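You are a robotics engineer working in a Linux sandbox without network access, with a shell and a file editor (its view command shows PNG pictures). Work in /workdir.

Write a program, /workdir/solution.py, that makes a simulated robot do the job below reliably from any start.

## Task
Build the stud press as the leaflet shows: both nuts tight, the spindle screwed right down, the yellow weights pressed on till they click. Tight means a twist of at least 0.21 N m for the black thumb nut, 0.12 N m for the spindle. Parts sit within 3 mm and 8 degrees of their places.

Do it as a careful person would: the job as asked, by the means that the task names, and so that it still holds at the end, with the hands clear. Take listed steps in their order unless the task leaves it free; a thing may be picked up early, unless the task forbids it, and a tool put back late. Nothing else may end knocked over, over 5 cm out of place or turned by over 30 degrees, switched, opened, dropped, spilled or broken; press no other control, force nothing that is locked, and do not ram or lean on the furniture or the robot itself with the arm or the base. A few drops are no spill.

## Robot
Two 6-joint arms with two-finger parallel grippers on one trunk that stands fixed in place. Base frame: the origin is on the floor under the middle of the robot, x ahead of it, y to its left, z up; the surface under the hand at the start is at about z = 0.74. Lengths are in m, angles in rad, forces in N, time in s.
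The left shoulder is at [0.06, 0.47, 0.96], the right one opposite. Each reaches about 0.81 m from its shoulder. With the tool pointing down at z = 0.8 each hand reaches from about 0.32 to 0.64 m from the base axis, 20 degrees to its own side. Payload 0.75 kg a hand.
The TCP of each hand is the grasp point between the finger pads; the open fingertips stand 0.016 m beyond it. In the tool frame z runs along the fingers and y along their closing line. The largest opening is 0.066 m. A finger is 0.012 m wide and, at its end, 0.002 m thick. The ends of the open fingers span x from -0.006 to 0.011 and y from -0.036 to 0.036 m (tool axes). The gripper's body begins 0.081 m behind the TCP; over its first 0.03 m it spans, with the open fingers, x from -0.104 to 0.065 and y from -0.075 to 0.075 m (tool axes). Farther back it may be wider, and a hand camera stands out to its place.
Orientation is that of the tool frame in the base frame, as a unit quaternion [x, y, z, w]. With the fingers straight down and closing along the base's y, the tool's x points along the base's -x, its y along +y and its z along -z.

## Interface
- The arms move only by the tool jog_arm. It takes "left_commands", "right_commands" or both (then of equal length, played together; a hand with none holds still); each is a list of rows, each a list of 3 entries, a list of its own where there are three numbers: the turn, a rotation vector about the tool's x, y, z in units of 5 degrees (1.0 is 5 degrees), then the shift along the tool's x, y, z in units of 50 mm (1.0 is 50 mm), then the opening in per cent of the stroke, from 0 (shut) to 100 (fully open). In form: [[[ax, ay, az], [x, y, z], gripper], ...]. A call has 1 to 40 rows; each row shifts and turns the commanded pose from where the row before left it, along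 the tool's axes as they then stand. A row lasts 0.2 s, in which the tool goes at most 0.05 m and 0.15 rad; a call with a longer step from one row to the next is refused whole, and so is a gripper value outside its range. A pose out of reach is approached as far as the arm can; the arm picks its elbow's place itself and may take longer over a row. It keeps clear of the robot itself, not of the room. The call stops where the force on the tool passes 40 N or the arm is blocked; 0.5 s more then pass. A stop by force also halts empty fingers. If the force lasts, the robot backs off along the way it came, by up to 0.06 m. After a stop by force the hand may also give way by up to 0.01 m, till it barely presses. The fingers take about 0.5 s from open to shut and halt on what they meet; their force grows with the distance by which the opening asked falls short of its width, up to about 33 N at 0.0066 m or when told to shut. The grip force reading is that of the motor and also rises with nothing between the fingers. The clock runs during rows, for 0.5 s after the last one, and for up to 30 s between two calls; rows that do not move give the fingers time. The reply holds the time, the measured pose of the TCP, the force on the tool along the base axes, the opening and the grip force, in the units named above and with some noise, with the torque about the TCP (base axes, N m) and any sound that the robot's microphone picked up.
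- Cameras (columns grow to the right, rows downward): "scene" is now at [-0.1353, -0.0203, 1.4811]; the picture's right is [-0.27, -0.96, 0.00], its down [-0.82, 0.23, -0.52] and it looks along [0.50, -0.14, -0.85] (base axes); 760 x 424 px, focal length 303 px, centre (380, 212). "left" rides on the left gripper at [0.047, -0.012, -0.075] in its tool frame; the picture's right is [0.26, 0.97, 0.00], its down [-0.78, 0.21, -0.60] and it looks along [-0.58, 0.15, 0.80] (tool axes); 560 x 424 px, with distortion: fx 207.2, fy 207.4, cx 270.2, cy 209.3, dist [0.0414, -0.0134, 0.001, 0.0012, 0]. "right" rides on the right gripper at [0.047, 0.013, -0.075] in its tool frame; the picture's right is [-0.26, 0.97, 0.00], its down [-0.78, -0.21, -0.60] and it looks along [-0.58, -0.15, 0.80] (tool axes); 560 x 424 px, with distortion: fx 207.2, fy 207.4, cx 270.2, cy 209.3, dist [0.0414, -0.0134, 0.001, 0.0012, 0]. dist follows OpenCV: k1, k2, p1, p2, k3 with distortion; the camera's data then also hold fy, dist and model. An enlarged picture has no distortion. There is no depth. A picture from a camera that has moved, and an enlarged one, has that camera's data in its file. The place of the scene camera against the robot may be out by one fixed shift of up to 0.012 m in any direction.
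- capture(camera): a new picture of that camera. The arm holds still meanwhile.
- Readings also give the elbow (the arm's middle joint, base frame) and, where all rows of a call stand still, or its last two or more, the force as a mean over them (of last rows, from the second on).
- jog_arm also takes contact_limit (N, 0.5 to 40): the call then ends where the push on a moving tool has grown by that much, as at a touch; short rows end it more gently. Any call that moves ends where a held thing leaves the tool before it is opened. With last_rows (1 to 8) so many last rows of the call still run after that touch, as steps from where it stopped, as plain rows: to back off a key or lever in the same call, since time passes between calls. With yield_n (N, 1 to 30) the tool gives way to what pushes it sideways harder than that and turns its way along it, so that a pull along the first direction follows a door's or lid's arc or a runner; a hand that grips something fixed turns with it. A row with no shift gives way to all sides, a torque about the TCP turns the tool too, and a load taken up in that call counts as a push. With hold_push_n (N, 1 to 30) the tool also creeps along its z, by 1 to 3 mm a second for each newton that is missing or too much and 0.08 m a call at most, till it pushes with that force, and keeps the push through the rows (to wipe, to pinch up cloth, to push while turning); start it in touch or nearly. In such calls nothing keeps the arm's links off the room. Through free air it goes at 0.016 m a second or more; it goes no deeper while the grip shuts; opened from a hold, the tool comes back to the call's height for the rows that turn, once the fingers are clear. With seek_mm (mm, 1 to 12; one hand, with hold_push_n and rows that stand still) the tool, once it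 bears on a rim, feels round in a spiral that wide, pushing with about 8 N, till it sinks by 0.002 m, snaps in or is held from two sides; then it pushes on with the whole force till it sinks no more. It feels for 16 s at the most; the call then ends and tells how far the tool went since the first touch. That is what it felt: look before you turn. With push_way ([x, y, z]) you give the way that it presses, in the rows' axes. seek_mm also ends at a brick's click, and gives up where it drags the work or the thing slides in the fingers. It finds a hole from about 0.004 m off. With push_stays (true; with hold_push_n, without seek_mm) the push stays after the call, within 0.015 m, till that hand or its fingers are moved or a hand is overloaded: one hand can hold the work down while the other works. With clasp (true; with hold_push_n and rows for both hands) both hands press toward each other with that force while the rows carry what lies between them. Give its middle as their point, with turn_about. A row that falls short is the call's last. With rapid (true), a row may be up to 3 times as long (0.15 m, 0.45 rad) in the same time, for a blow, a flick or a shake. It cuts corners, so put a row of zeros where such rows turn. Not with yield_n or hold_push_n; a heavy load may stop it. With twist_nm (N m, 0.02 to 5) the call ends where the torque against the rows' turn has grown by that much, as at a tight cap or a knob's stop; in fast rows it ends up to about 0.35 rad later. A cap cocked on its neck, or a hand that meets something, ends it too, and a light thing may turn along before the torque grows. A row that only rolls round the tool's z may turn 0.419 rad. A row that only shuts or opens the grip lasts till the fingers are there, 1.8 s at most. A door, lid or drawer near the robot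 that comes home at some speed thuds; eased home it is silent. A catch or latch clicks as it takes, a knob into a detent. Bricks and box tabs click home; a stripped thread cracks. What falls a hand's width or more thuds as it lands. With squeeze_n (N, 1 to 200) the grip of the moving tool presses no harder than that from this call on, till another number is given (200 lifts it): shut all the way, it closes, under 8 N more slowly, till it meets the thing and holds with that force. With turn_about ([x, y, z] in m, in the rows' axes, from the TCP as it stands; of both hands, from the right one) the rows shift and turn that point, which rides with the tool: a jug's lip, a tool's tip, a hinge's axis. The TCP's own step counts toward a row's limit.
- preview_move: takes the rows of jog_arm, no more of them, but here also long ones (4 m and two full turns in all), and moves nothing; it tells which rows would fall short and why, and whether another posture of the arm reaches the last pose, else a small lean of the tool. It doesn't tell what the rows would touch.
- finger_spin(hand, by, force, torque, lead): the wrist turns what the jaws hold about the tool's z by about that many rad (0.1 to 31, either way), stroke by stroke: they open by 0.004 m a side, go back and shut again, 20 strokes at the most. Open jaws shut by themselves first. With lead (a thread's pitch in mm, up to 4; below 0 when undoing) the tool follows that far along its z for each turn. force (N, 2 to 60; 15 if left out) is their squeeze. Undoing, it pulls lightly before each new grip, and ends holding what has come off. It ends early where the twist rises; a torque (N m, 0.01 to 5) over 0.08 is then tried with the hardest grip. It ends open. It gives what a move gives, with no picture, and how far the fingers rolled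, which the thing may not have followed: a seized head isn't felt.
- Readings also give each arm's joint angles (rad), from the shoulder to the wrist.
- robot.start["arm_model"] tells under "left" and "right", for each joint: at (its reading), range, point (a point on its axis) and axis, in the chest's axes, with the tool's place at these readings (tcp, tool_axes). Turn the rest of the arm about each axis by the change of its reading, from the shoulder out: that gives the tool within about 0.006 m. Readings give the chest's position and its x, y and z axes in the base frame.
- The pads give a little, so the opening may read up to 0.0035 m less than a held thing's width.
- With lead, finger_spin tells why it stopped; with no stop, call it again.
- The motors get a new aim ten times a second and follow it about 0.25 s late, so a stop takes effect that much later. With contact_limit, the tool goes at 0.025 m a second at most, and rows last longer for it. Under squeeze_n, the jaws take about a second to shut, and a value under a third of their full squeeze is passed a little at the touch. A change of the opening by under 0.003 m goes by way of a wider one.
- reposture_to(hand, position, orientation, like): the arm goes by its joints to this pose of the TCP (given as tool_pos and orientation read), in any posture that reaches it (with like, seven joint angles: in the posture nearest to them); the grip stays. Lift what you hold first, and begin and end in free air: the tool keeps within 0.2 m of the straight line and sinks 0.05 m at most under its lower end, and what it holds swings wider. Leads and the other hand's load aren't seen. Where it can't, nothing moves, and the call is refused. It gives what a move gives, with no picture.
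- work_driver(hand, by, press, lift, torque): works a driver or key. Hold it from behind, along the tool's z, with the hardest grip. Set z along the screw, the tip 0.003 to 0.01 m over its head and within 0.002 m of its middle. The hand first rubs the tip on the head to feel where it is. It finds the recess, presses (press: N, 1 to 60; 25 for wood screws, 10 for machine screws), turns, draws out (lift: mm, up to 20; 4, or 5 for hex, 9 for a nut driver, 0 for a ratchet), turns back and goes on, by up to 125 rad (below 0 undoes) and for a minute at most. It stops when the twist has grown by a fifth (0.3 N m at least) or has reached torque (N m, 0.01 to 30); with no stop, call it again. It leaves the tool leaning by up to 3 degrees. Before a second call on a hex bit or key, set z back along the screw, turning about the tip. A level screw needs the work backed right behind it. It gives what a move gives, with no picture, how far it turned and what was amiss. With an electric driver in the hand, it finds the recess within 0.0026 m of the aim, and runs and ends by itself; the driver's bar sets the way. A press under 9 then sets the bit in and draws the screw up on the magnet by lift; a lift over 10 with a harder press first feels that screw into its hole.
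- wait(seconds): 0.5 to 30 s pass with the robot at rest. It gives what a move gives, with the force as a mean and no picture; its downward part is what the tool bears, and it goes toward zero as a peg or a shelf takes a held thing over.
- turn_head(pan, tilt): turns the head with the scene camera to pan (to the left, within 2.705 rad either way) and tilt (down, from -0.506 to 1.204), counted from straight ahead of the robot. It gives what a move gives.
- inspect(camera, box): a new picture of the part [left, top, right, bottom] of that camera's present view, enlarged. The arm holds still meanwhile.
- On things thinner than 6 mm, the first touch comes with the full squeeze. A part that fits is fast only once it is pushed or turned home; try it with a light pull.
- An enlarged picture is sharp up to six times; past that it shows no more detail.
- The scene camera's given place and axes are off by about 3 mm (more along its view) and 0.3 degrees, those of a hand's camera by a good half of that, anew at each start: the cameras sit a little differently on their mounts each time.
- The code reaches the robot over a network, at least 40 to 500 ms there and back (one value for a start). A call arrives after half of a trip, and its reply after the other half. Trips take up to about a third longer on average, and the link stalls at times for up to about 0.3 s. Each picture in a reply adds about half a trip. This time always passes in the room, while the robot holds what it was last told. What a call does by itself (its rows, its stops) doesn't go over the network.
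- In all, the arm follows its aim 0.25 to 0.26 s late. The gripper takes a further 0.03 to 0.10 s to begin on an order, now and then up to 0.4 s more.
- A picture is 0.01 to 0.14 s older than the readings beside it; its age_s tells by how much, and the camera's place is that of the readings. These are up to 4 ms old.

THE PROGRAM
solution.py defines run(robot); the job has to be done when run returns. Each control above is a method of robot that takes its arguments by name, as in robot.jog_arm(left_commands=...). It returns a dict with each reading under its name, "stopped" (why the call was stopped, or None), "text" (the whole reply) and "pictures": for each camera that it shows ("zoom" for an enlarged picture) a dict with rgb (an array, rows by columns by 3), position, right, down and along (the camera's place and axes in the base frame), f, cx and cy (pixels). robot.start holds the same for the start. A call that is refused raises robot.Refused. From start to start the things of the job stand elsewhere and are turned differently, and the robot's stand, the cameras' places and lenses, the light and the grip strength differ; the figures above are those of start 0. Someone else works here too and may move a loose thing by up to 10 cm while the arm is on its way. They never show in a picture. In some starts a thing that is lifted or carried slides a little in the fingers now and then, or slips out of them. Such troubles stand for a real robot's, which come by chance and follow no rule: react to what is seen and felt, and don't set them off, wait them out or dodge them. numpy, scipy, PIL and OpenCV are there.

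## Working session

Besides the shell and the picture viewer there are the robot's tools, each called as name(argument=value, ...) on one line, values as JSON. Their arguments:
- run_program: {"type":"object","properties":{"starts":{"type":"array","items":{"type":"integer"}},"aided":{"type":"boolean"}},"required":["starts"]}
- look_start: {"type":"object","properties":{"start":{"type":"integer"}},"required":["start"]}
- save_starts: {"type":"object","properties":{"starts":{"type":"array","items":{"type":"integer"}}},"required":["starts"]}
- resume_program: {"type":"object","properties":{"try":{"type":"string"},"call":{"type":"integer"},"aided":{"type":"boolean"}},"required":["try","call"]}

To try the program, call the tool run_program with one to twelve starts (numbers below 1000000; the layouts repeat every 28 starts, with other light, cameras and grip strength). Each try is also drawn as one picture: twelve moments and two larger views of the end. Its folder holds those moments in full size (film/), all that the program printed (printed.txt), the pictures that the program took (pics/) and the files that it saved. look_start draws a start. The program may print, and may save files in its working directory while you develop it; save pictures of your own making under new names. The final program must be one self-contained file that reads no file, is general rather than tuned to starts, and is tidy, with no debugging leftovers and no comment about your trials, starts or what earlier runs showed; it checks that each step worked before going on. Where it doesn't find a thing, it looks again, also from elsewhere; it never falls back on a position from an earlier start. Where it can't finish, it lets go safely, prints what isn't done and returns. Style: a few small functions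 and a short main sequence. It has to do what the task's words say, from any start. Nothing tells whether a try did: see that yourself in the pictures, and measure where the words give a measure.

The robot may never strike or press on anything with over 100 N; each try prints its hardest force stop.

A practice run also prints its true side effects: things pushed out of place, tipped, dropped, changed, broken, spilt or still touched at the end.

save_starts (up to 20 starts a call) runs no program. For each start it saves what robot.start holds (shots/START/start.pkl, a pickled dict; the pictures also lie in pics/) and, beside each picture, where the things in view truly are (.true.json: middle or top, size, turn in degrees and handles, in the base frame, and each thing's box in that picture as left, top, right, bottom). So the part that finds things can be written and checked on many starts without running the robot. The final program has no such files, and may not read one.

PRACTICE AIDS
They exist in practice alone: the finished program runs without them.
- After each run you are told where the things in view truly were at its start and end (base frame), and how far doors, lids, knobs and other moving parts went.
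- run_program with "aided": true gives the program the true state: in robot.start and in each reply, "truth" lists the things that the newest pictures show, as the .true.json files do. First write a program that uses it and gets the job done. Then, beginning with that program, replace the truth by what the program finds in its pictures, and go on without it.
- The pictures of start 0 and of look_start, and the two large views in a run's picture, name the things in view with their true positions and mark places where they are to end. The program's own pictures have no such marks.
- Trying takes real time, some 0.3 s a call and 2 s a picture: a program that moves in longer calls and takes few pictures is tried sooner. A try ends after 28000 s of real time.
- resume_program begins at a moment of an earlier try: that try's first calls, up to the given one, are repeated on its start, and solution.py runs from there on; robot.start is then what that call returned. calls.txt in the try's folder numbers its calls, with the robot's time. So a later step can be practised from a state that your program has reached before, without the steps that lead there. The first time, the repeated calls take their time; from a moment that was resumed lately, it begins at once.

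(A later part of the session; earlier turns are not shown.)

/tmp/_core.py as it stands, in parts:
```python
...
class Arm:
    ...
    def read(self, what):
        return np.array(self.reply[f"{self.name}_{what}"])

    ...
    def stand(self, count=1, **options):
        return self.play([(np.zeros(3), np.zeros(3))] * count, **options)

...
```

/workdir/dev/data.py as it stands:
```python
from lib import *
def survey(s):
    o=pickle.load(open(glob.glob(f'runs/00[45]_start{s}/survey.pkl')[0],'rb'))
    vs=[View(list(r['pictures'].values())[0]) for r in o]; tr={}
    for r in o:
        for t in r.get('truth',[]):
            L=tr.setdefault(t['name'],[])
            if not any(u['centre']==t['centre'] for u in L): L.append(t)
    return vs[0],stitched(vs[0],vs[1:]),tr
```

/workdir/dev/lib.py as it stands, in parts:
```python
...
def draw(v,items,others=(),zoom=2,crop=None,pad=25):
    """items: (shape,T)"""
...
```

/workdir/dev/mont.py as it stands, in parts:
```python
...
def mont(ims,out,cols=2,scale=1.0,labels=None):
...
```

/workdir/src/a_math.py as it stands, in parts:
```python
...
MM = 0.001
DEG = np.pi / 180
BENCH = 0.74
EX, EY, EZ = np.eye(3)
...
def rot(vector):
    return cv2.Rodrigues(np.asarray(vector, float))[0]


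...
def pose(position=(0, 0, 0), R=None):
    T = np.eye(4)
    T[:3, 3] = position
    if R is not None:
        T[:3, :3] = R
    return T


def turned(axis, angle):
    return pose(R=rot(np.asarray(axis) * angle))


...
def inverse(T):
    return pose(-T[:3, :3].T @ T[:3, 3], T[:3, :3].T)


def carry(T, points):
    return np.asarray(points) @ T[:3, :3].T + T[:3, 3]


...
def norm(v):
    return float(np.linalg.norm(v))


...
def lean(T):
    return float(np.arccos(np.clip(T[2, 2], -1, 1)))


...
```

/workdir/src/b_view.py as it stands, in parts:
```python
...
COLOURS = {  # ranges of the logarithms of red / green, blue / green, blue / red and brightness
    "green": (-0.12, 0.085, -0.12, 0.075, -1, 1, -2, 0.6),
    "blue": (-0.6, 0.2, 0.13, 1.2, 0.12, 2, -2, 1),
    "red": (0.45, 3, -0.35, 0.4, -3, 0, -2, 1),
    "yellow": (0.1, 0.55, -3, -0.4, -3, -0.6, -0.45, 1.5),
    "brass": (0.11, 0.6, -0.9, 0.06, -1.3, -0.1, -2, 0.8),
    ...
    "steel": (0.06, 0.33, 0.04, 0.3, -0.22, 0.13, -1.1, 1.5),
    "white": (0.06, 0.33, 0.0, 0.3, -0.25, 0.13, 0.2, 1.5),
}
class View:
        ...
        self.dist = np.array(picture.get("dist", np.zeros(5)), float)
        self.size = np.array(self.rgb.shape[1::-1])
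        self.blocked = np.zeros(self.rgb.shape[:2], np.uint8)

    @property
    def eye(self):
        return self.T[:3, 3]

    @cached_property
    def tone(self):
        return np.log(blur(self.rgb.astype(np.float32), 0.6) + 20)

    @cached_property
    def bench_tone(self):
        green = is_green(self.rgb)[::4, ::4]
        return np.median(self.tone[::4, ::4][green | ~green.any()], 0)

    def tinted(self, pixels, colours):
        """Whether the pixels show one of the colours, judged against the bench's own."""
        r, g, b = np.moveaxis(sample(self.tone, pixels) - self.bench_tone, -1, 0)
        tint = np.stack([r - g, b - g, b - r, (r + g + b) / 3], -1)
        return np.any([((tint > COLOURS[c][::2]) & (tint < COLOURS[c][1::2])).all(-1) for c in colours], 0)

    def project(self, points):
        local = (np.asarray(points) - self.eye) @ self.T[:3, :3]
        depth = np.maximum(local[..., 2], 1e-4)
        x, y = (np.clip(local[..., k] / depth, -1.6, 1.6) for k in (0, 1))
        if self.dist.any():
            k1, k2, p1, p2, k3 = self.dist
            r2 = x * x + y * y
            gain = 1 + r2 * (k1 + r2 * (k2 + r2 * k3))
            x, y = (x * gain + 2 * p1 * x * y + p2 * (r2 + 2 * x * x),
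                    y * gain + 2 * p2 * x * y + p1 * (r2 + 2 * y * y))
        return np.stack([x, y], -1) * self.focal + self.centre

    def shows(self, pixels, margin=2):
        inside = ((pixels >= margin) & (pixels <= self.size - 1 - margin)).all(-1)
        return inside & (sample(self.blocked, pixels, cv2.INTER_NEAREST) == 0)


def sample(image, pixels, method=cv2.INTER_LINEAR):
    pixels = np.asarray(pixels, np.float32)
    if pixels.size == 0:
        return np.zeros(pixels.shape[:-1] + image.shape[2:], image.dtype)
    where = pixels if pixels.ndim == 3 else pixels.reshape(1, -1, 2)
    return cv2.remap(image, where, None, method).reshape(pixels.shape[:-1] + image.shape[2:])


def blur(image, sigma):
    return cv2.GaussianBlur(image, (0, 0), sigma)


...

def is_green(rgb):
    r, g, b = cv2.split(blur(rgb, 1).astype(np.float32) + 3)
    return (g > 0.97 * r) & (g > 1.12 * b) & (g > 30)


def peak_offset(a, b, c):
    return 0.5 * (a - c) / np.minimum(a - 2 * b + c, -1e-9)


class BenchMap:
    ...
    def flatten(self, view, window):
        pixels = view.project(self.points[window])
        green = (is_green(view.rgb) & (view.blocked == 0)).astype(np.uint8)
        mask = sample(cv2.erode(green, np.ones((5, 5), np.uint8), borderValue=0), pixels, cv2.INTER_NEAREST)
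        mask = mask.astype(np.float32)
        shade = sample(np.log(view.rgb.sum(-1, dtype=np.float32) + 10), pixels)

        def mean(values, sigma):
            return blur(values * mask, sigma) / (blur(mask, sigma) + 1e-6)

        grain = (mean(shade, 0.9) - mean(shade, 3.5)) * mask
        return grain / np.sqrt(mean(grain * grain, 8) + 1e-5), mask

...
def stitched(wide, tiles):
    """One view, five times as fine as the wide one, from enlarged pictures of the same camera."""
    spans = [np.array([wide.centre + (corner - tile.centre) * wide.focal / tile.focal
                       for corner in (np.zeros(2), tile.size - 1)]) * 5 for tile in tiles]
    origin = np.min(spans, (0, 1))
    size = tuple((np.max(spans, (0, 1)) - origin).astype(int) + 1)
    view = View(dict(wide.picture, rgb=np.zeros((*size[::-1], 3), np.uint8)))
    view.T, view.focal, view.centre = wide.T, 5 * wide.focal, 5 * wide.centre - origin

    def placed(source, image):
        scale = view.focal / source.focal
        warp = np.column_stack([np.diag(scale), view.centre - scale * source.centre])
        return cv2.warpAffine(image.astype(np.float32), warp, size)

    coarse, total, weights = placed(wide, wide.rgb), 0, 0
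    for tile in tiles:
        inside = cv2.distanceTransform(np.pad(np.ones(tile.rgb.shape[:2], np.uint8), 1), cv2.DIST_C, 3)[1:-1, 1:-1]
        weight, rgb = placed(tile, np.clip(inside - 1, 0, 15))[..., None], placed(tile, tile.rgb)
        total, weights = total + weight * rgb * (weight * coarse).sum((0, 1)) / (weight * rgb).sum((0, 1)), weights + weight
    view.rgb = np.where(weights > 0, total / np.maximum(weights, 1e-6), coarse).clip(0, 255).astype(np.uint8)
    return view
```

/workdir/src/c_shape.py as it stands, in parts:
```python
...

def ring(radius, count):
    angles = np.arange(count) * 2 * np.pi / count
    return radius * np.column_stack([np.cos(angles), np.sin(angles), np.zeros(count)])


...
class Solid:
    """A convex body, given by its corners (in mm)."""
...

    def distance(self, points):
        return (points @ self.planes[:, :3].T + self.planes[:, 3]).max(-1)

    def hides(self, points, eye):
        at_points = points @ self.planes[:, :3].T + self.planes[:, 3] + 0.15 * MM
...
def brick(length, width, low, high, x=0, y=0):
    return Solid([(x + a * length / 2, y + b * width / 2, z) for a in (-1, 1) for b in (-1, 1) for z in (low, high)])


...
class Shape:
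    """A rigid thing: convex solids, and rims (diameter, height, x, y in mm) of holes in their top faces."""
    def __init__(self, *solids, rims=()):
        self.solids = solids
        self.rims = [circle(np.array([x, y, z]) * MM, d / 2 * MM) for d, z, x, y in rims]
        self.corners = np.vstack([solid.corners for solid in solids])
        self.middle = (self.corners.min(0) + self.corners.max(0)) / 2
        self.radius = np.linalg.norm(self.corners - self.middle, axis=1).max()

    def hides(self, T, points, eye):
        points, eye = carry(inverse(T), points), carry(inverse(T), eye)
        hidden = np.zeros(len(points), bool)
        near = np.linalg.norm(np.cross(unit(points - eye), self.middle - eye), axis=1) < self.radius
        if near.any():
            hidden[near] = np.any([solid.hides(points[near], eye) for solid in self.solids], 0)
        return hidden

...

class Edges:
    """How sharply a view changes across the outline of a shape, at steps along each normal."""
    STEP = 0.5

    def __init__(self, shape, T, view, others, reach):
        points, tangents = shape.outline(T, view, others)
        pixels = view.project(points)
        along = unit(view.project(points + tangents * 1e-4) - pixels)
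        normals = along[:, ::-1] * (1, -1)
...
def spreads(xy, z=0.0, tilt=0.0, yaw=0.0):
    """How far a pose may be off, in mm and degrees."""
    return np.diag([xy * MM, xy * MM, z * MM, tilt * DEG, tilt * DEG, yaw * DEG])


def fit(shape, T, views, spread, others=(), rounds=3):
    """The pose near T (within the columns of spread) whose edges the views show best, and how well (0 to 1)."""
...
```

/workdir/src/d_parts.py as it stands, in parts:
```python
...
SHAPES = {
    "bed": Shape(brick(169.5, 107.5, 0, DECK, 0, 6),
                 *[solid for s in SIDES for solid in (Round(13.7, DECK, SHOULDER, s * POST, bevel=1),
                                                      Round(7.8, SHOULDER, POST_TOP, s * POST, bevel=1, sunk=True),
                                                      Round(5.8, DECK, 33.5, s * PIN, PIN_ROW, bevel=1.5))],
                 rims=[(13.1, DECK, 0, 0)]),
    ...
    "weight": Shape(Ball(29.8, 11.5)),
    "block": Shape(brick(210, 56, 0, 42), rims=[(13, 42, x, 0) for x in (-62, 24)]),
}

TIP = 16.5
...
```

View /workdir/pics/m.png

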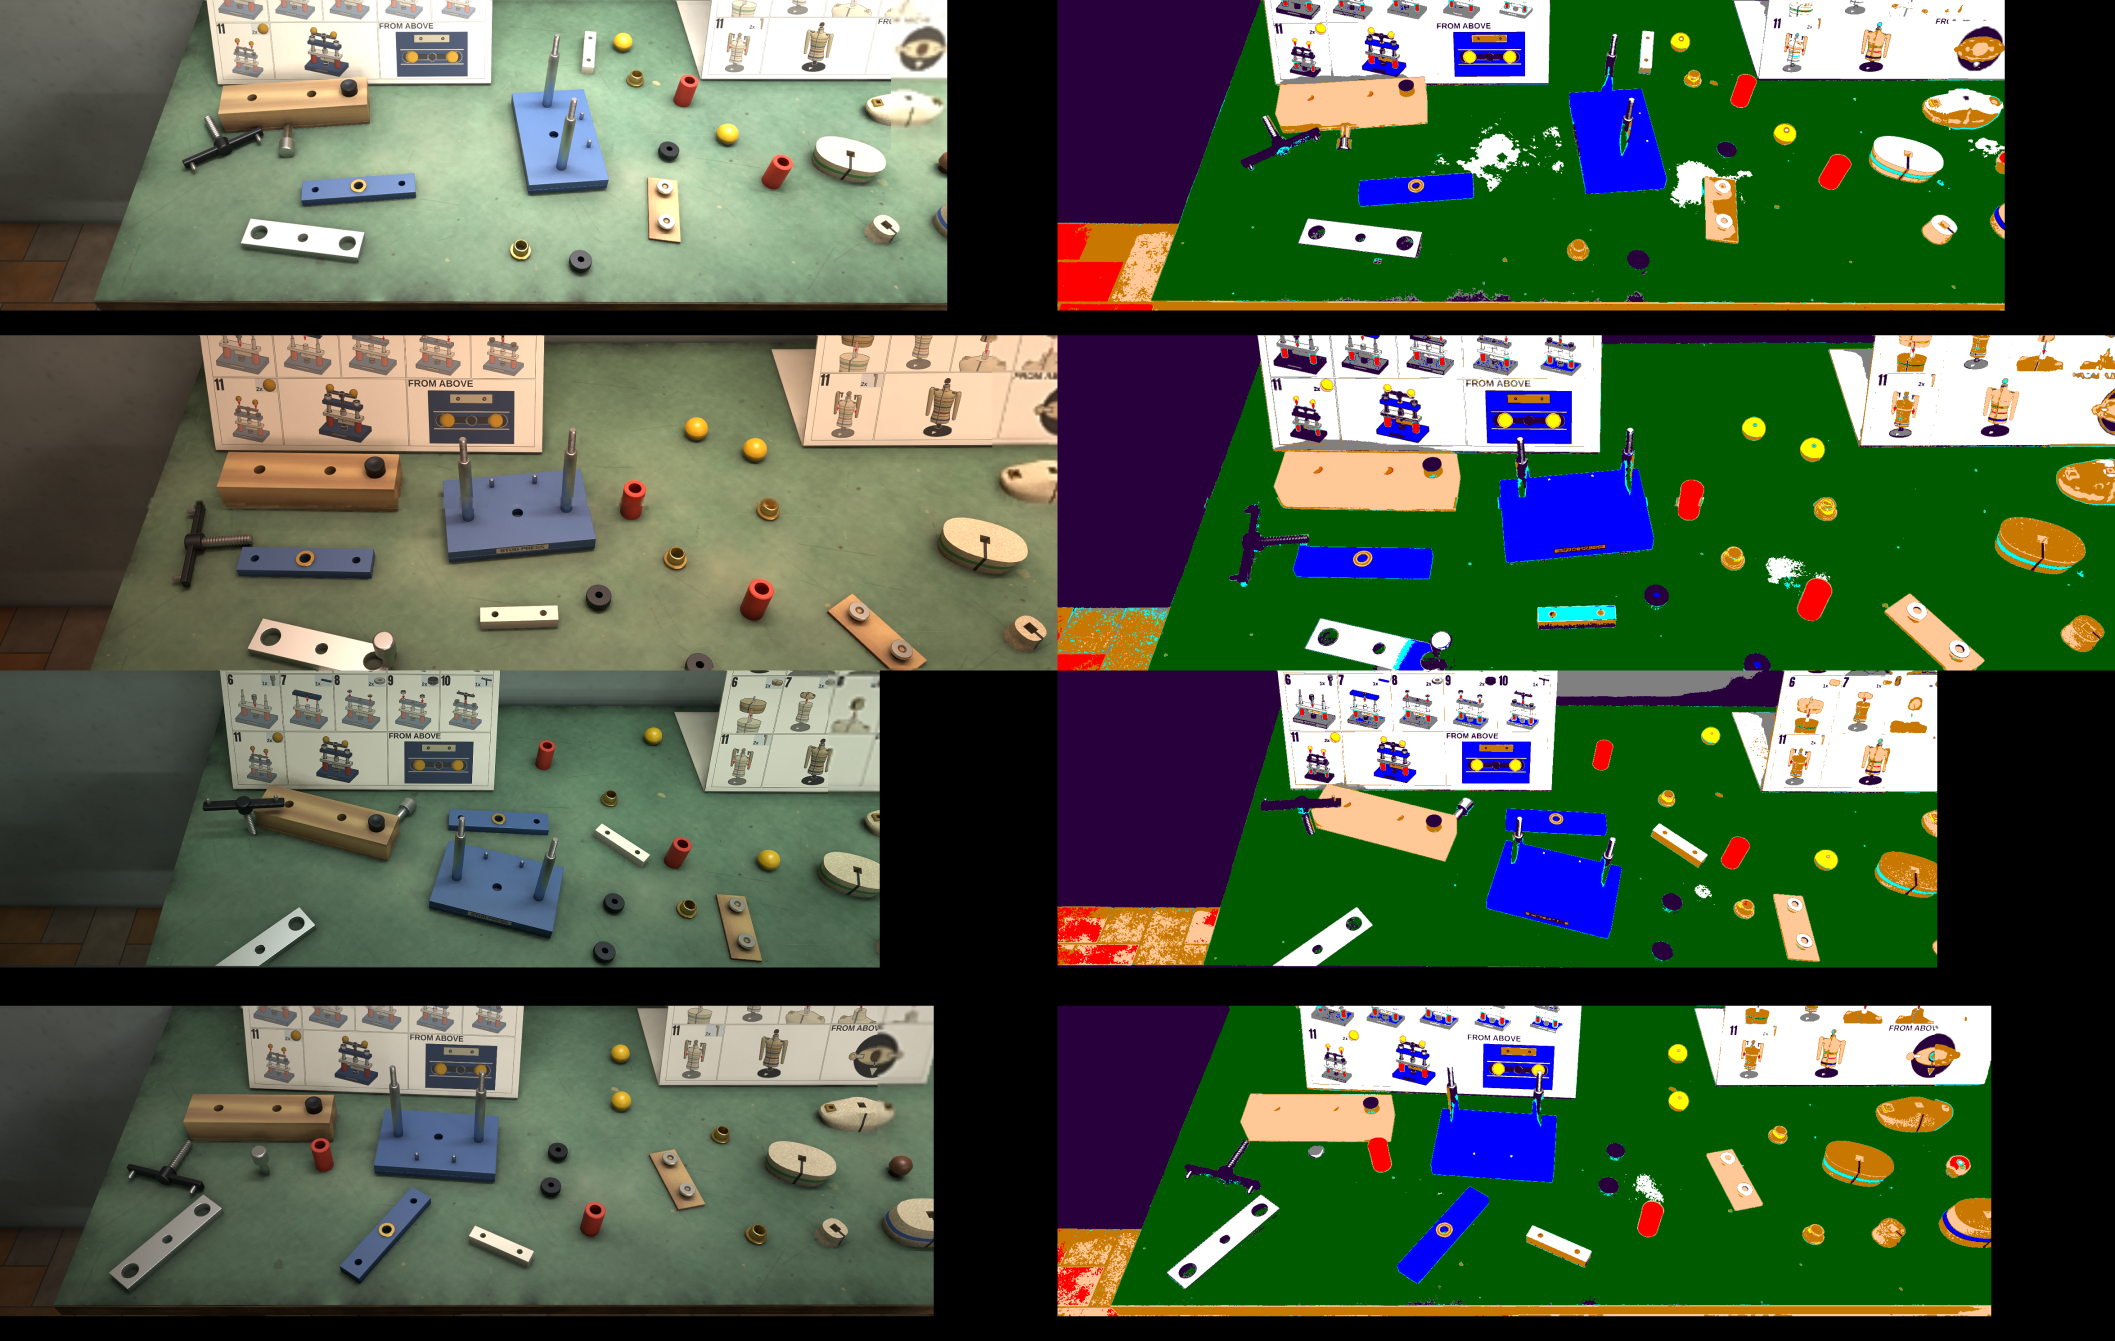

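```bash
cd /workdir; python3 - <<'E'
p='src/b_view.py'; s=open(p).read()
a=s.index('    @cached_property\n    def bench_tone'); b=s.index('    def project(self')
s=s[:a]+'''    @cached_property
    def bench_tone(self):
        """The bench's tone round each eighth pixel."""
        green = is_green(self.rgb)[::8, ::8, None].astype(np.float32) * np.ones(3, np.float32)
        tone, width = self.tone[::8, ::8], self.focal[0] / 100
        overall = (tone * green).sum((0, 1)) / (green.sum((0, 1)) + 1e-6)
        return (blur(tone * green, width) + 0.02 * overall) / (blur(green, width) + 0.02)

    def tinted(self, pixels, colours):
        """Whether the pixels show one of the colours, judged against the bench's own."""
        r, g, b = np.moveaxis(sample(self.tone, pixels) - sample(self.bench_tone, pixels / 8), -1, 0)
        tint = np.stack([r - g, b - g, b - r, (r + g + b) / 3], -1)
        found = [((tint > COLOURS[c][::2]) & (tint < COLOURS[c][1::2])).all(-1) for c in colours]
        return np.any(found, 0) & self.shows(pixels)

'''+s[b:]
s=s.replace('''    "white": (0.06, 0.33, 0.0, 0.3, -0.25, 0.13, 0.2, 1.5),''','''    "white": (-0.1, 0.33, -0.08, 0.33, -0.35, 0.3, 0.3, 2),''')
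s=s.replace('''    "blue": (-0.6, 0.2, 0.13, 1.2, 0.12, 2, -2, 1),''','''    "blue": (-0.6, 0.2, 0.13, 1.2, 0.12, 2, -2, 0.5),''')
s=s.replace("cv2.remap(image, where, None, method)","cv2.remap(image, where, None, method, borderMode=cv2.BORDER_REPLICATE)")
s=s.replace('''    where = pixels if pixels.ndim == 3 else pixels.reshape(1, -1, 2)
''','''    where = pixels if pixels.ndim == 3 else pixels.reshape(1, -1, 2)
''')
s=s.replace("sample(cv2.erode(green, np.ones((5, 5), np.uint8), borderValue=0), pixels, cv2.INTER_NEAREST)","sample(cv2.erode(green, np.ones((5, 5), np.uint8), borderValue=0), pixels, cv2.INTER_NEAREST)")
open(p,'w').write(s)

p='src/c_shape.py'; s=open(p).read()
s=s.replace('''    def distance(self, points):
        return (points @ self.planes[:, :3].T + self.planes[:, 3]).max(-1)

''','''    def filling(self):
        """Points spread through the body, a little inside it."""
        low, high = self.corners.min(0), self.corners.max(0)
        points = low + (high - low) * qmc.Halton(3, scramble=False).random(int(np.sort(high - low)[1:].prod() / 12e-6) + 9)
        return points[(points @ self.planes[:, :3].T + self.planes[:, 3]).max(-1) < -0.8 * MM]

''')
s=s.replace('''        self.middle = (self.corners.min(0) + self.corners.max(0)) / 2
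        self.radius = np.linalg.norm(self.corners - self.middle, axis=1).max()
''','''        self.low, self.high = self.corners.min(0), self.corners.max(0)
        self.middle = (self.low + self.high) / 2
        self.radius = np.linalg.norm(self.corners - self.middle, axis=1).max()
        self.skin = np.vstack([self.corners] + [points[::2] for solid in solids for points in solid.edge_points])
        self.planes = np.vstack([solid.planes for solid in solids])
        self.firsts = np.cumsum([0] + [len(solid.planes) for solid in solids[:-1]])

    @cached_property
    def filling(self):
        points = np.vstack([solid.filling() for solid in self.solids])
        return points[np.linspace(0, len(points) - 1, min(len(points), 110)).astype(int)]

    def distances(self, points):
        return np.maximum.reduceat(points @ self.planes[:, :3].T + self.planes[:, 3], self.firsts, 1).min(1)

    def distance(self, points):
        near = ((points > self.low - FAR) & (points < self.high + FAR)).all(1)
        return self.distances(points[near]).min(initial=FAR)
''')
s=s.replace('''class Edges:''','''def clearance(shape, T, other, U):
    """The gap between two shapes, FAR at the most and below 0 where they overlap."""
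    between = inverse(T) @ U
    middle = carry(between, other.middle)
    if norm(middle - middle.clip(shape.low, shape.high)) > other.radius + FAR:
        return FAR
    return min(shape.distance(carry(between, other.skin)), other.distance(carry(inverse(between), shape.skin)))


class Edges:''')
s=s.replace('''def ring(radius, count):''','''FAR = 25 * MM


def ring(radius, count):''')
open(p,'w').write(s)

p='src/d_parts.py'; s=open(p).read()
s=s.replace('''    "block": Shape(brick(210, 56, 0, 42), rims=[(13, 42, x, 0) for x in (-62, 24)]),
}
''','''    "block": Shape(brick(210, 56, 0, 42), rims=[(13, 42, x, 0) for x in (-60, 25, 80)]),
    "rest": Shape(brick(100, 40, 0, 4.5)),
}
PAINT = {"bed": ["blue"], "anvil": ["black"], "fence": ["white"], "spring": ["red"], "bush": ["brass", "yellow"],
         "ram plate": ["white", "steel"], "punch": ["steel", "black", "brass"], "cross bar": ["blue"], "washer": ["steel", "white"],
         "nut": ["black"], "spindle": ["black", "steel"], "weight": ["yellow"], "block": ["wood"], "rest": ["wood", "brass"]}
TWICE = {"spring", "bush", "washer", "nut", "weight"}
BARS = {"fence", "ram plate", "cross bar"}
ROUND = TWICE | {"anvil", "punch"}
''')
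open(p,'w').write(s)
E
cat > src/g_find.py <<'E'

# ---------------------------------------------------------------- finding things

class Thing:
    def __init__(self, kind, T, shape=None):
        self.kind, self.T, self.shape = kind, T, shape or SHAPES[kind]
        self.fitted = False

    @property
    def middle(self):
        return carry(self.T, self.shape.middle)


def hidden(points, view, things):
    found = np.zeros(len(points), bool)
    for thing in things:
        found |= thing.shape.hides(thing.T, points, view.eye)
    return found


def coverage(kind, T, view, things):
    """The shares of a part at T that the view shows in its colour, and that it can show at all."""
    points = carry(T, SHAPES[kind].filling)
    pixels = view.project(points)
    open_ = view.shows(pixels) & ~hidden(points, view, things)
    return (view.tinted(pixels, PAINT[kind]) & open_).mean(), open_.mean()


def resting(kind, tip=0, roll=0):
    """The pose of a part on z = 0, tipped about its x and rolled about its shank by so many degrees."""
    shape, R = SHAPES[kind], rot(EX * tip * DEG) @ rot(EZ * roll * DEG)
    return pose(-R @ shape.middle * (1, 1, 0) - EZ * (shape.corners @ R[2]).min(), R)


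def rests(kind):
    """The ways in which a part can lie, with how likely each is."""
    ways = {"spindle": [(85, 0), (70, 20), (70, -20)], "punch": [(90, 0), (60, 0)]}.get(kind, [])
    return [resting(kind, *way) for way in [(0, 0), *ways]]


def seats(kind, things):
    """Places that hold a part off the bench."""
    spots = {("anvil", "block"): [(80, 31)], ("spindle", "block"): [(-60, 6), (25, 6)], ("punch", "block"): [(25, 12), (-60, 12)],
             ("washer", "rest"): [(-28, 13), (28, 13)]}
    return [thing.T @ pose((x * MM, 0, z * MM)) for thing in things for x, z in spots.get((kind, thing.kind), [])]


def yaws(kind, T):
    if kind in ROUND and abs(T[2, 2]) > 0.99:
        return [0.0]
    return np.arange(0, 180 if kind in BARS | {"rest"} else 360, 12) * DEG


def guesses(kind, view, things, area):
    """Rough poses at which the view shows most of a part's colour."""
    shape, found = SHAPES[kind], []
    step = np.clip(np.sort(shape.high - shape.low)[1] / 6, 3 * MM, 9 * MM)
    grid = np.dstack(np.meshgrid(np.arange(*area[0], step), np.arange(*area[1], step)))
    for rest in rests(kind):
        core = shape.filling[np.linalg.norm(shape.filling - shape.filling.mean(0), axis=1).argmin()]
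        rest = pose(-carry(rest, core) * (1, 1, 0)) @ rest
        spots = np.dstack([grid, np.full(grid.shape[:2], BENCH + carry(rest, core)[2])])
        near = cv2.dilate(view.tinted(view.project(spots), PAINT[kind]).astype(np.uint8), np.ones((3, 3), np.uint8))
        spots = spots[near > 0]
        spots = spots[~hidden(spots, view, things)] * (1, 1, 0) + EZ * BENCH
        for yaw in yaws(kind, rest) if len(spots) else []:
            turn = turned(EZ, yaw) @ rest
            shares = view.tinted(view.project(spots[:, None] + carry(turn, shape.filling[::2])), PAINT[kind]).mean(1)
            found += [(shares[k], pose(spots[k]) @ turn) for k in peaks(shares, spots, 4 * step, 8)]
    found += [(1, seat @ turned(EZ, yaw)) for seat in seats(kind, things) for yaw in yaws(kind, seat)]
    found = sorted(found, key=lambda item: -item[0])[:150]
    shares = np.array([coverage(kind, T, view, things)[0] for _, T in found])
    marks = np.array([carry(T, [shape.low, shape.middle, shape.high * EZ]).ravel() for _, T in found])
    return [found[k][1] for k in peaks(shares, marks, 20 * MM, 7)]


def peaks(values, places, apart, count):
    values, found = np.array(values, float), []
    while len(found) < count and values.max(initial=0) > 0.2:
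        found.append(values.argmax())
        values[np.linalg.norm(places - places[found[-1]], axis=1) < apart] = 0
    return found


def slack(kind, T, size):
    """How a part near T may be placed otherwise, within size mm."""
    if lean(T) > 20 * DEG or kind == "spindle":
        return spreads(size, size / 2, size, 1.5 * size)
    return spreads(size, 0, 0, 0 if kind in ROUND else 1.5 * size)


def judged(kind, T, views, things, size):
    """The part's pose near T as the views show it, and how sure that is."""
    others = [(thing.shape, thing.T) for thing in things]
    T, quality = fit(SHAPES[kind], T, views, slack(kind, T, size), others)
    share, open_ = np.sum([coverage(kind, T, view, things) for view in views], 0)
    return T, quality, share / (open_ + 0.1)


def paper(view):
    """The leaflets, as wedges that rise behind the edges on which they stand."""
    cells = np.dstack(np.meshgrid(np.arange(0.3, 1.0, 0.004), np.arange(-0.9, 0.9, 0.004), [BENCH], indexing="ij")).reshape(-1, 450, 3)
    white = view.tinted(view.project(cells), ["white"]).astype(np.uint8)
    white = cv2.morphologyEx(white, cv2.MORPH_CLOSE, np.ones((3, 3), np.uint8))
    for outline in cv2.findContours(white, cv2.RETR_EXTERNAL, cv2.CHAIN_APPROX_SIMPLE)[0]:
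        cv2.fillPoly(white, [outline], 1)
    white = cv2.morphologyEx(white, cv2.MORPH_OPEN, np.ones((17, 17), np.uint8))
    count, labels = cv2.connectedComponents(white)
    return [obstacle(cells[labels == k], (0.19, 0, 0.25)) for k in range(1, count)]


def obstacle(footprint, rise):
    footprint = footprint[ConvexHull(footprint[:, :2]).vertices]
    return Thing("obstacle", np.eye(4), Shape(Solid(np.vstack([footprint, footprint + rise]) / MM)))
E
cat > dev/t_find.py <<'E'
from data import *
NAMES={'bed':'press bed','anvil':'black anvil die','fence':'white fence bar','ram plate':'ram plate','punch':'steel punch die','cross bar':'blue cross bar','spring':'red rubber spring','bush':'brass guide bush','washer':'thick washer','nut':'black thumb nut','spindle':'spindle','weight':'yellow fly weight','rest':'washer rest'}
ims=[]
for s in map(int,sys.argv[1:]):
    w,v,tr=survey(s); t0=time.time()
    things=paper(w); print('start',s,len(things),[ (t.shape.low[:2],t.shape.high[:2]) for t in things])
    for kind in ['bed','block','cross bar','ram plate','rest','spring','weight','fence','anvil','spindle','nut','bush','washer','punch']:
        t1=time.time()
        G=guesses(kind,v,things,[(0.2,0.78),(-0.52,0.58)])
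        R=[judged(kind,T,[v],things,7) for T in G]; R.sort(key=lambda r:-r[1]*r[2]); n=0; line=''
        for T,q,c in R:
            m=carry(T,SHAPES[kind].middle)
            dup=any(t.kind==kind and norm(t.middle-m)<0.02 for t in things)
            if dup: continue
            d=min([norm((np.array(t['centre'])-m)[:2]) for t in tr.get(NAMES.get(kind),[])],default=-.001)/MM
            take=n<1+(kind in TWICE)
            if take: things.append(Thing(kind,T))
            n+=1
            if n<=2+(kind in TWICE): line+=f" {'*' if take else ''}[q{q:.2f} c{c:.2f} d{d:.0f}]"
        print(f'  {kind:10s}{time.time()-t1:.1f}s',line)
    ims.append(draw(v,[(t.shape,t.T) for t in things],zoom=1)[:,150:])
mont(ims,'pics/m.png',1,0.7)
E
./py dev/t_find.py 0 5 2>&1 | tail -40
```

```text
start 0 2 [(array([ 0.63, -0.07]), array([1.16, 0.45])), (array([ 0.64, -0.9 ]), array([ 1.19, -0.39]))]
  bed       1.5s  *[q0.56 c0.78 d13]
  block     0.9s  *[q0.44 c0.87 d-1] [q0.27 c0.78 d-1]
  cross bar 0.6s  *[q0.55 c0.83 d13] [q0.31 c0.74 d34]
  ram plate 0.9s  *[q0.16 c0.80 d338] [q0.15 c0.82 d361]
  rest      0.6s  *[q0.30 c0.89 d-1] [q0.29 c0.91 d-1]
  spring    0.2s  *[q0.46 c0.91 d13] *[q0.46 c0.91 d14] [q0.22 c0.60 d41]
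  weight    0.1s  *[q0.52 c0.68 d225] *[q0.43 c0.70 d14]
  fence     0.8s  *[q0.29 c0.83 d298] [q0.30 c0.71 d529]
  anvil     0.2s  *[q0.32 c0.63 d415] [q0.10 c0.91 d336]
  spindle   2.8s  *[q0.28 c0.91 d285] [q0.26 c0.86 d416]
  nut       0.1s  *[q0.08 c0.91 d601] *[q0.08 c0.80 d604] [q0.07 c0.75 d701]
  bush      0.2s  *[q0.53 c0.91 d12] *[q0.48 c0.89 d14] [q0.16 c0.86 d191]
  washer    0.1s  *[q0.49 c0.68 d21] *[q0.45 c0.68 d20] [q0.21 c0.91 d256]
  punch     3.2s  *[q0.22 c0.91 d308] [q0.19 c0.91 d683]
start 5 2 [(array([ 0.54, -0.9 ]), array([ 1.19, -0.49])), (array([ 0.55, -0.15]), array([1.04, 0.1 ]))]
  bed       1.2s  *[q0.60 c0.83 d14]
  block     0.7s  *[q0.58 c0.81 d-1] [q0.40 c0.79 d-1]
  cross bar 0.5s  *[q0.62 c0.82 d14] [q0.29 c0.70 d21]
  ram plate 0.6s  *[q0.13 c0.91 d772] [q0.11 c0.91 d743]
  rest      0.4s  *[q0.28 c0.91 d-1] [q0.12 c0.91 d-1]
  spring    0.1s  *[q0.54 c0.91 d13] *[q0.53 c0.91 d13] [q0.14 c0.57 d21]
  weight    0.1s  *[q0.63 c0.78 d293] *[q0.56 c0.83 d13] [q0.20 c0.21 d803]
  fence     0.6s  *[q0.21 c0.79 d629] [q0.16 c0.87 d628]
  anvil     0.1s  *[q0.29 c0.77 d337] [q0.31 c0.63 d345]
  spindle   1.7s  *[q0.35 c0.90 d715] [q0.18 c0.90 d369]
  nut       0.1s  *[q0.58 c0.75 d14] *[q0.16 c0.78 d460] [q0.09 c0.91 d632]
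  bush      0.1s  *[q0.53 c0.91 d13] *[q0.16 c0.89 d47] [q0.14 c0.87 d48]
  washer    0.1s  *[q0.21 c0.87 d243] *[q0.15 c0.84 d236] [q0.17 c0.62 d265]
  punch     2.7s  *[q0.22 c0.85 d495] [q0.13 c0.89 d493]
```

```bash
cd /workdir; python3 - <<'E'
p='src/g_find.py'; s=open(p).read()
a=s.index('def paper(view)')
s=s[:a]+'''def plan_of(view, colours, step=2 * MM, height=0.0):
    """Cells of the bench's plane, and whether the view shows one of the colours there."""
    rows, columns = np.meshgrid(np.arange(0.17, 0.86, step), np.arange(-0.8, 0.72, step), indexing="ij")
    cells = np.dstack([rows, columns, np.full(rows.shape, BENCH + height)])
    return cells, view.tinted(view.project(cells), colours).astype(np.uint8)


def patches(mask, width):
    """The parts of a mask that are at least so many cells wide, largest first."""
    count, labels, stats, _ = cv2.connectedComponentsWithStats(cv2.morphologyEx(mask, cv2.MORPH_OPEN, np.ones((width, width), np.uint8)))
    return [labels == k + 1 for k in np.argsort(-stats[1:, cv2.CC_STAT_AREA])]


def obstacle(footprint, rise):
    outline = cv2.approxPolyDP(cv2.convexHull(footprint[:, :2].astype(np.float32)), 3 * MM, True)[:, 0]
    outline = np.column_stack([outline, np.full(len(outline), BENCH)])
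    return Thing("obstacle", np.eye(4), Shape(Solid(np.vstack([outline, outline + rise]) / MM)))


def find_table(view):
    cells, green = plan_of(view, ["green"])
    return obstacle(cells[patches(green, 5)[0]], (0, 0, -0.2))


def inset(table, points):
    """How far inside the bench's outline the points lie."""
    return -table.shape.distances(points.reshape(-1, 3) * (1, 1, 0) + EZ * (BENCH - 0.1)).reshape(points.shape[:-1])


def find_leaflets(view, table):
    """The leaflets, as wedges that rise behind the edges on which they stand."""
    cells, pale = plan_of(view, ["white", "steel"])
    pale &= inset(table, cells) > 0
    for outline in cv2.findContours(pale, cv2.RETR_EXTERNAL, cv2.CHAIN_APPROX_SIMPLE)[0]:
        cv2.fillPoly(pale, [outline], 1)
    return [obstacle(cells[patch], (0.19, 0, 0.25)) for patch in patches(pale, 33)]
'''
a=s.index('def guesses'); b=s.index('        for yaw in yaws(kind, rest)')
s=s[:a]+'''def guesses(kind, view, things, table):
    """Rough poses at which the view shows most of a part's colour, and little of it all round."""
    shape, found = SHAPES[kind], []
    step = np.clip(np.sort(shape.high - shape.low)[1] / 6, 3 * MM, 9 * MM)
    for rest in rests(kind):
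        core = shape.filling[np.linalg.norm(shape.filling - shape.filling.mean(0), axis=1).argmin()]
        rest = pose(-carry(rest, core) * (1, 1, 0)) @ rest
        cells, tinted = plan_of(view, PAINT[kind], step, carry(rest, core)[2])
        around = blur(tinted.astype(np.float32), shape.radius / step)
        keep = cv2.dilate(tinted, np.ones((3, 3), np.uint8)) > 0
        keep[keep] = (inset(table, cells[keep]) > 0) & ~hidden(cells[keep], view, things)
        spots = cells[keep] * (1, 1, 0) + EZ * BENCH
'''+s[b:]
s=s.replace("for k in peaks(shares, spots, 4 * step, 8)]","for k in peaks(shares - 0.6 * around[keep], spots, 4 * step, 8)]")
s=s.replace("found += [(shares[k], pose(spots[k]) @ turn)","found += [(shares[k] - 0.6 * around[keep][k], pose(spots[k]) @ turn)")
s=s.replace("    shares = np.array([coverage(kind, T, view, things)[0] for _, T in found])\n","    shares = np.array([share + coverage(kind, T, view, things)[0] for share, T in found])\n")
open(p,'w').write(s)
p='dev/t_find.py'; s=open(p).read()
s=s.replace("things=paper(w);","table=find_table(w); things=find_leaflets(v,table); print(table.shape.low,table.shape.high);").replace("[(0.2,0.78),(-0.52,0.58)]","table")
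open(p,'w').write(s)
E
./py dev/t_find.py 0 5 2>&1 | tail -40
```

```text
[ 0.17 -0.8   0.54] [0.86 0.72 0.74]
start 0 4 [(array([ 0.63, -0.06]), array([1.01, 0.4 ])), (array([ 0.63, -0.57]), array([ 1.01, -0.38])), (array([0.6 , 0.43]), array([1.01, 0.61])), (array([ 0.64, -0.69]), array([ 0.9 , -0.61]))]
  bed       1.5s  *[q0.56 c0.78 d13]
  block     1.0s  *[q0.44 c0.87 d-1] [q0.26 c0.78 d-1]
  cross bar 0.6s  *[q0.55 c0.83 d13] [q0.26 c0.52 d64]
  ram plate 1.0s  *[q0.58 c0.79 d13] [q0.16 c0.85 d285]
  rest      0.8s  *[q0.31 c0.89 d-1] [q0.21 c0.91 d-1]
  spring    0.2s  *[q0.46 c0.91 d13] *[q0.46 c0.91 d14] [q0.13 c0.56 d21]
  weight    0.1s  *[q0.52 c0.68 d225] *[q0.43 c0.70 d14] [q0.23 c0.08 d152]
  fence     0.8s  *[q0.42 c0.78 d14] [q0.14 c0.77 d406]
  anvil     0.2s  *[q0.48 c0.69 d14] [q0.32 c0.68 d471]
  spindle   2.5s  *[q0.27 c0.91 d418] [q0.11 c0.88 d104]
  nut       0.1s  *[q0.47 c0.75 d11] *[q0.48 c0.62 d13] [q0.24 c0.58 d510]
  bush      0.2s  *[q0.53 c0.91 d12] *[q0.48 c0.89 d14] [q0.20 c0.70 d398]
  washer    0.1s  *[q0.50 c0.68 d21] *[q0.46 c0.68 d20] [q0.28 c0.91 d609]
  punch     4.0s  *[q0.30 c0.88 d310] [q0.27 c0.91 d814]
[ 0.17 -0.8   0.54] [0.86 0.72 0.74]
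start 5 2 [(array([ 0.68, -0.44]), array([ 1.04, -0.04])), (array([ 0.54, -0.77]), array([ 0.86, -0.46]))]
  bed       1.1s  *[q0.30 c0.82 d13]
  block     0.9s  *[q0.58 c0.81 d-1] [q0.36 c0.79 d-1]
  cross bar 0.8s  *[q0.62 c0.81 d14] [q0.27 c0.57 d43]
  ram plate 1.0s  *[q0.33 c0.91 d488] [q0.32 c0.89 d506]
  rest      0.7s  *[q0.37 c0.91 d-1] [q0.24 c0.91 d-1]
  spring    0.2s  *[q0.54 c0.91 d13] *[q0.53 c0.91 d13] [q0.18 c0.19 d38]
  weight    0.1s  *[q0.63 c0.78 d293] *[q0.56 c0.83 d13] [q0.21 c0.42 d552]
  fence     1.2s  *[q0.23 c0.83 d543] [q0.24 c0.81 d632]
  anvil     0.1s  *[q0.68 c0.78 d14] [q0.31 c0.77 d337]
  spindle   2.8s  *[q0.31 c0.90 d388] [q0.27 c0.79 d373]
  nut       0.2s  *[q0.59 c0.75 d14] *[q0.58 c0.75 d14] [q0.08 c0.86 d632]
  bush      0.2s  *[q0.56 c0.91 d14] *[q0.53 c0.91 d13] [q0.27 c0.89 d366]
  washer    0.2s  *[q0.62 c0.74 d16] *[q0.56 c0.74 d17] [q0.37 c0.91 d756]
  punch     4.0s  *[q0.38 c0.88 d714] [q0.31 c0.91 d499]
```

```bash
cd /workdir; python3 - <<'E'
p='src/b_view.py'; s=open(p).read()
a=s.index('    @cached_property\n    def bench_tone'); b=s.index('    def project(self')
s=s[:a]+'''    @cached_property
    def bench_tone(self):
        pixels = self.project(np.mgrid[0.27:0.6:0.01, -0.42:0.36:0.01, BENCH:1].reshape(3, -1).T)
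        tones = sample(self.tone, pixels[self.shows(pixels)])
        return np.median(tones - tones[:, 1:2], 0) + np.median(tones[:, 1])

    @cached_property
    def green(self):
        r, g, b = cv2.split(blur(self.tone, 1) - self.bench_tone)
        return ((abs(r - g) < 0.09) & (abs(b - g) < 0.09) & (g > -1) & (self.blocked == 0)).astype(np.uint8)

    @cached_property
    def light(self):
        """The bench's brightness round each eighth pixel."""
        green, width = self.green[::8, ::8].astype(np.float32), self.focal[0] / 100
        light = (self.tone[::8, ::8] - self.bench_tone).mean(-1) * green
        return (blur(light, width) + 0.03 * light.sum() / (green.sum() + 1)) / (blur(green, width) + 0.03)

    def tinted(self, pixels, colours):
        """Whether the pixels show one of the colours, judged against the bench's own."""
        r, g, b = np.moveaxis(sample(self.tone, pixels) - self.bench_tone, -1, 0)
        tint = np.stack([r - g, b - g, b - r, (r + g + b) / 3 - sample(self.light, pixels / 8)], -1)
        found = [((tint > COLOURS[c][::2]) & (tint < COLOURS[c][1::2])).all(-1) for c in colours]
        return np.any(found, 0) & self.shows(pixels)

'''+s[b:]
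a=s.index('def is_green'); b=s.index('def peak_offset'); s=s[:a]+s[b:]
s=s.replace('''        green = (is_green(view.rgb) & (view.blocked == 0)).astype(np.uint8)
        mask = sample(cv2.erode(green, ''','''        mask = sample(cv2.erode(view.green, ''')
s=s.replace('''    return view
''','''    view.bench_tone = wide.bench_tone
    return view
''') if 'view.bench_tone = wide' not in s else s
open(p,'w').write(s)
E
grep -n "is_green" -r src; ./py dev/t_find.py 0 5 2>&1 | tail -40
```

```text
[ 0.26 -0.8   0.54] [0.85 0.44 0.74]
start 0 3 [(array([ 0.62, -0.06]), array([1.01, 0.4 ])), (array([ 0.63, -0.56]), array([ 1.  , -0.39])), (array([ 0.64, -0.67]), array([ 0.89, -0.61]))]
  bed       1.1s  *[q0.56 c0.79 d13]
  block     0.6s  *[q0.44 c0.87 d-1] [q0.26 c0.78 d-1]
  cross bar 0.4s  *[q0.55 c0.83 d13] [q0.26 c0.52 d64]
  ram plate 0.6s  *[q0.58 c0.78 d13] [q0.29 c0.68 d33]
  rest      0.4s  *[q0.63 c0.79 d-1] [q0.34 c0.66 d-1]
  spring    0.1s  *[q0.46 c0.91 d13] *[q0.46 c0.91 d14] [q0.13 c0.56 d21]
  weight    0.1s  *[q0.52 c0.68 d225] *[q0.43 c0.65 d14] [q0.23 c0.08 d152]
  fence     0.7s  *[q0.42 c0.78 d14] [q0.14 c0.77 d406]
  anvil     0.1s  *[q0.48 c0.69 d14] [q0.32 c0.65 d471]
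  spindle   2.2s  *[q0.30 c0.89 d421] [q0.18 c0.81 d269]
  nut       0.1s  *[q0.47 c0.75 d11] *[q0.48 c0.62 d13] [q0.24 c0.58 d510]
  bush      0.1s  *[q0.53 c0.91 d12] *[q0.48 c0.89 d14] [q0.36 c0.80 d341]
  washer    0.2s  *[q0.48 c0.68 d13] *[q0.47 c0.68 d12] [q0.28 c0.80 d609]
  punch     2.4s  *[q0.26 c0.91 d807] [q0.31 c0.75 d17]
[ 0.17 -0.8   0.54] [0.75 0.36 0.74]
start 5 2 [(array([ 0.54, -0.14]), array([0.93, 0.33])), (array([ 0.54, -0.65]), array([ 0.92, -0.46]))]
  bed       1.0s  *[q0.30 c0.82 d13]
  block     0.6s  *[q0.58 c0.83 d-1] [q0.36 c0.79 d-1]
  cross bar 0.4s  *[q0.62 c0.81 d14] [q0.27 c0.57 d43]
  ram plate 0.7s  *[q0.11 c0.78 d969] [q0.10 c0.88 d990]
  rest      0.4s  *[q0.59 c0.72 d-1] [q0.24 c0.88 d-1]
  spring    0.2s  *[q0.54 c0.91 d13] *[q0.53 c0.91 d13] [q0.18 c0.19 d38]
  weight    0.0s  *[q0.63 c0.83 d293] *[q0.56 c0.83 d13]
  fence     0.9s  *[q0.25 c0.81 d553] [q0.16 c0.80 d323]
  anvil     0.2s  *[q0.68 c0.78 d14] [q0.27 c0.58 d343]
  spindle   2.5s  *[q0.23 c0.82 d368] [q0.10 c0.89 d162]
  nut       0.1s  *[q0.58 c0.75 d14] *[q0.59 c0.73 d14] [q0.20 c0.53 d601]
  bush      0.1s  *[q0.56 c0.91 d14] *[q0.53 c0.91 d13] [q0.27 c0.89 d366]
  washer    0.2s  *[q0.60 c0.80 d13] *[q0.53 c0.80 d13] [q0.24 c0.91 d206]
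  punch     2.3s  *[q0.33 c0.90 d709] [q0.33 c0.67 d330]
```

```bash
cd /workdir; python3 - <<'E'
p='src/g_find.py'; s=open(p).read()
a=s.index('def guesses'); b=s.index('def peaks')
s=s[:a]+'''def guesses(kind, view, things, table):
    """Rough poses at which the view shows a patch of a part's colour and form."""
    shape, found = SHAPES[kind], []
    width = np.sort(shape.high - shape.low)[1] if kind != "spindle" else 22 * MM
    step = np.clip(width / 8, 2.5 * MM, 7 * MM)
    for rest in rests(kind):
        core = shape.filling[np.linalg.norm(shape.filling - shape.filling.mean(0), axis=1).argmin()]
        rest = pose(-carry(rest, core) * (1, 1, 0)) @ rest
        cells, tinted = plan_of(view, PAINT[kind], step, carry(rest, core)[2])
        tinted = cv2.morphologyEx(tinted, cv2.MORPH_TOPHAT, disc(int(width / step) * 2 + 1))
        keep = cv2.dilate(cv2.medianBlur(tinted, 3), disc(5)) > 0
        keep[keep] = (inset(table, cells[keep]) > 0) & ~hidden(cells[keep], view, things)
        spots, tinted = cells[keep] * (1, 1, 0) + EZ * BENCH, blur(tinted.astype(np.float32), 0.8)
        for yaw in yaws(kind, rest) if len(spots) else []:
            turn = turned(EZ, yaw) @ rest
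            rays = spots[:, None] + carry(turn, shape.filling[::2]) - view.eye
            points = view.eye + rays * (cells[0, 0, 2] - view.eye[2]) / rays[..., 2:]
            shares = sample(tinted, (points - cells[0, 0])[..., 1::-1] / step).mean(1)
            found += [(shares[k], pose(spots[k]) @ turn) for k in peaks(shares, spots, width, 8)]
    found += [(1, seat @ turned(EZ, yaw)) for seat in seats(kind, things) for yaw in yaws(kind, seat)]
    found = sorted(found, key=lambda item: -item[0])[:200]
    shares = [min(share, coverage(kind, T, view, things)[0]) for share, T in found]
    marks = np.array([carry(T, shape.middle + np.vstack([EZ, -EZ, EY * (kind == "bed")]) * shape.radius / 2).ravel() for _, T in found])
    return [found[k][1] for k in peaks(shares, marks, 0.6 * shape.radius, 10)]


def disc(width):
    return cv2.getStructuringElement(cv2.MORPH_ELLIPSE, (width, width))


'''+s[b:]
open(p,'w').write(s)
E
cat > dev/t_find.py <<'E'
from data import *
NAMES={'bed':'press bed','anvil':'black anvil die','fence':'white fence bar','ram plate':'ram plate','punch':'steel punch die','cross bar':'blue cross bar','spring':'red rubber spring','bush':'brass guide bush','washer':'thick washer','nut':'black thumb nut','spindle':'spindle','weight':'yellow fly weight','rest':'washer rest'}
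ims=[]
for s in map(int,sys.argv[1:]):
    w,v,tr=survey(s); t0=time.time(); off=None
    table=find_table(w); things=find_leaflets(v,table); line=f'start {s} leaf {len(things)}'
    for kind in ['bed','block','cross bar','ram plate','rest','spring','weight','fence','anvil','spindle','nut','bush','washer','punch']:
        G=guesses(kind,v,things,table)
        R=[judged(kind,T,[v],things,7) for T in G]; R.sort(key=lambda r:-r[1]*r[2]); n=0; line+=f' |{kind[:4]}'
        for T,q,c in R:
            m=carry(T,SHAPES[kind].middle)
            if any(t.kind==kind and norm(t.middle-m)<0.025 for t in things): continue
            if off is None: off=np.array(tr['press bed'][0]['centre'])-m
            d=min([norm((np.array(t['centre'])-m-off)[:2]) for t in tr.get(NAMES.get(kind),[])],default=0)/MM
            take=n<1+(kind in TWICE)
            if take: things.append(Thing(kind,T))
            n+=1
            if n<=2+(kind in TWICE): line+=(f" {q*100:.0f}x{c*100:.0f}"+(f"!{d:.0f}" if d>4 and kind!='weight' else '')) if take else f" ({q*c*100:.0f})"
    print(line,f'{time.time()-t0:.0f}s')
    c=v.project(np.array([.45,.25,BENCH])).astype(int); im=np.pad(draw(v,[(t.shape,t.T) for t in things],zoom=1),((300,300),(300,300),(0,0)))
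    ims.append(im[c[1]+300-200:c[1]+300+300,c[0]+300-330:c[0]+300+330].copy())
mont(ims,'pics/m.png',3,0.8,sys.argv[1:])
E
./py dev/t_find.py 0 1 2 3 4 5 2>&1 | tail -40
```

```text
start 0 leaf 3 |bed 38x71 (6) |bloc 44x87 (19) |cros 55x83!12 (28) |ram  58x78!12 (15) |rest 63x73 (21) |spri 46x91!12 46x91!13 |weig 52x68 43x65 |fenc 42x78!13 (13) |anvi 48x69!13 (20) |spin 26x82!391 (15) |nut 47x75!11 48x62!12 (15) |bush 53x91!11 48x89!13 (26) |wash 48x80!12 47x80!11 (10) |punc 27x91!811 (20) 10s
start 1 leaf 2 |bed 30x86 (3) |bloc 60x85 (27) |cros 61x83 (17) |ram  62x77 (17) |rest 52x74 (13) |spri 62x91 61x91 (4) |weig 49x78 49x75 |fenc 60x69 (13) |anvi 67x69 (20) |spin 19x83!57 (15) |nut 55x75 8x78!406 (6) |bush 61x87 28x78!556 (21) |wash 64x80 62x80 (16) |punc 25x91!678 (23) 11s
start 2 leaf 2 |bed 53x83 (4) |bloc 47x87 (21) |cros 61x82 (14) |ram  60x77 (14) |rest 62x79 (17) |spri 55x91 52x91 (7) |weig 54x78 50x78 |fenc 61x79 (28) |anvi 33x70!385 (14) |spin 50x75 (18) |nut 47x73 16x75!392 (6) |bush 52x91 41x77!500 (19) |wash 51x74 51x68 (18) |punc 23x91!659 (19) 12s
start 3 leaf 2 |bed 47x83 (3) |bloc 49x85 (24) |cros 65x83 (13) |ram  65x73 (20) |rest 65x80 (38) |spri 63x91 53x91 (5) |weig 54x83 56x78 |fenc 74x68 (33) |anvi 26x72!429 (19) |spin 27x78!374 (18) |nut 52x73 23x82!468 (12) |bush 47x89 36x82!341 (15) |wash 66x80 61x80 (34) |punc 26x91!688 (23) 12s
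start 4 leaf 3 |bed 28x81 (4) |bloc 51x86 (24) |cros 52x83 (18) |ram  42x75 (20) |rest 70x81 (29) |spri 56x91 51x91 (6) |weig 55x73 41x75 |fenc 38x82!332 (22) |anvi 52x69 (22) |spin 18x76!361 (14) |nut 45x78 46x73 (18) |bush 51x91 50x89 (22) |wash 50x68 49x68 (15) |punc 22x91!447 (19) 13s
start 5 leaf 2 |bed 57x83 (8) |bloc 58x83 (25) |cros 62x83 (17) |ram  80x77 (17) |rest 59x72 (37) |spri 54x91 53x91 |weig 63x83 56x83 |fenc 68x57 (35) |anvi 68x78 (24) |spin 54x82 (19) |nut 58x75 59x73 (7) |bush 56x91 53x91 (33) |wash 60x80 53x80 (22) |punc 26x87!515 (23) 10s
```

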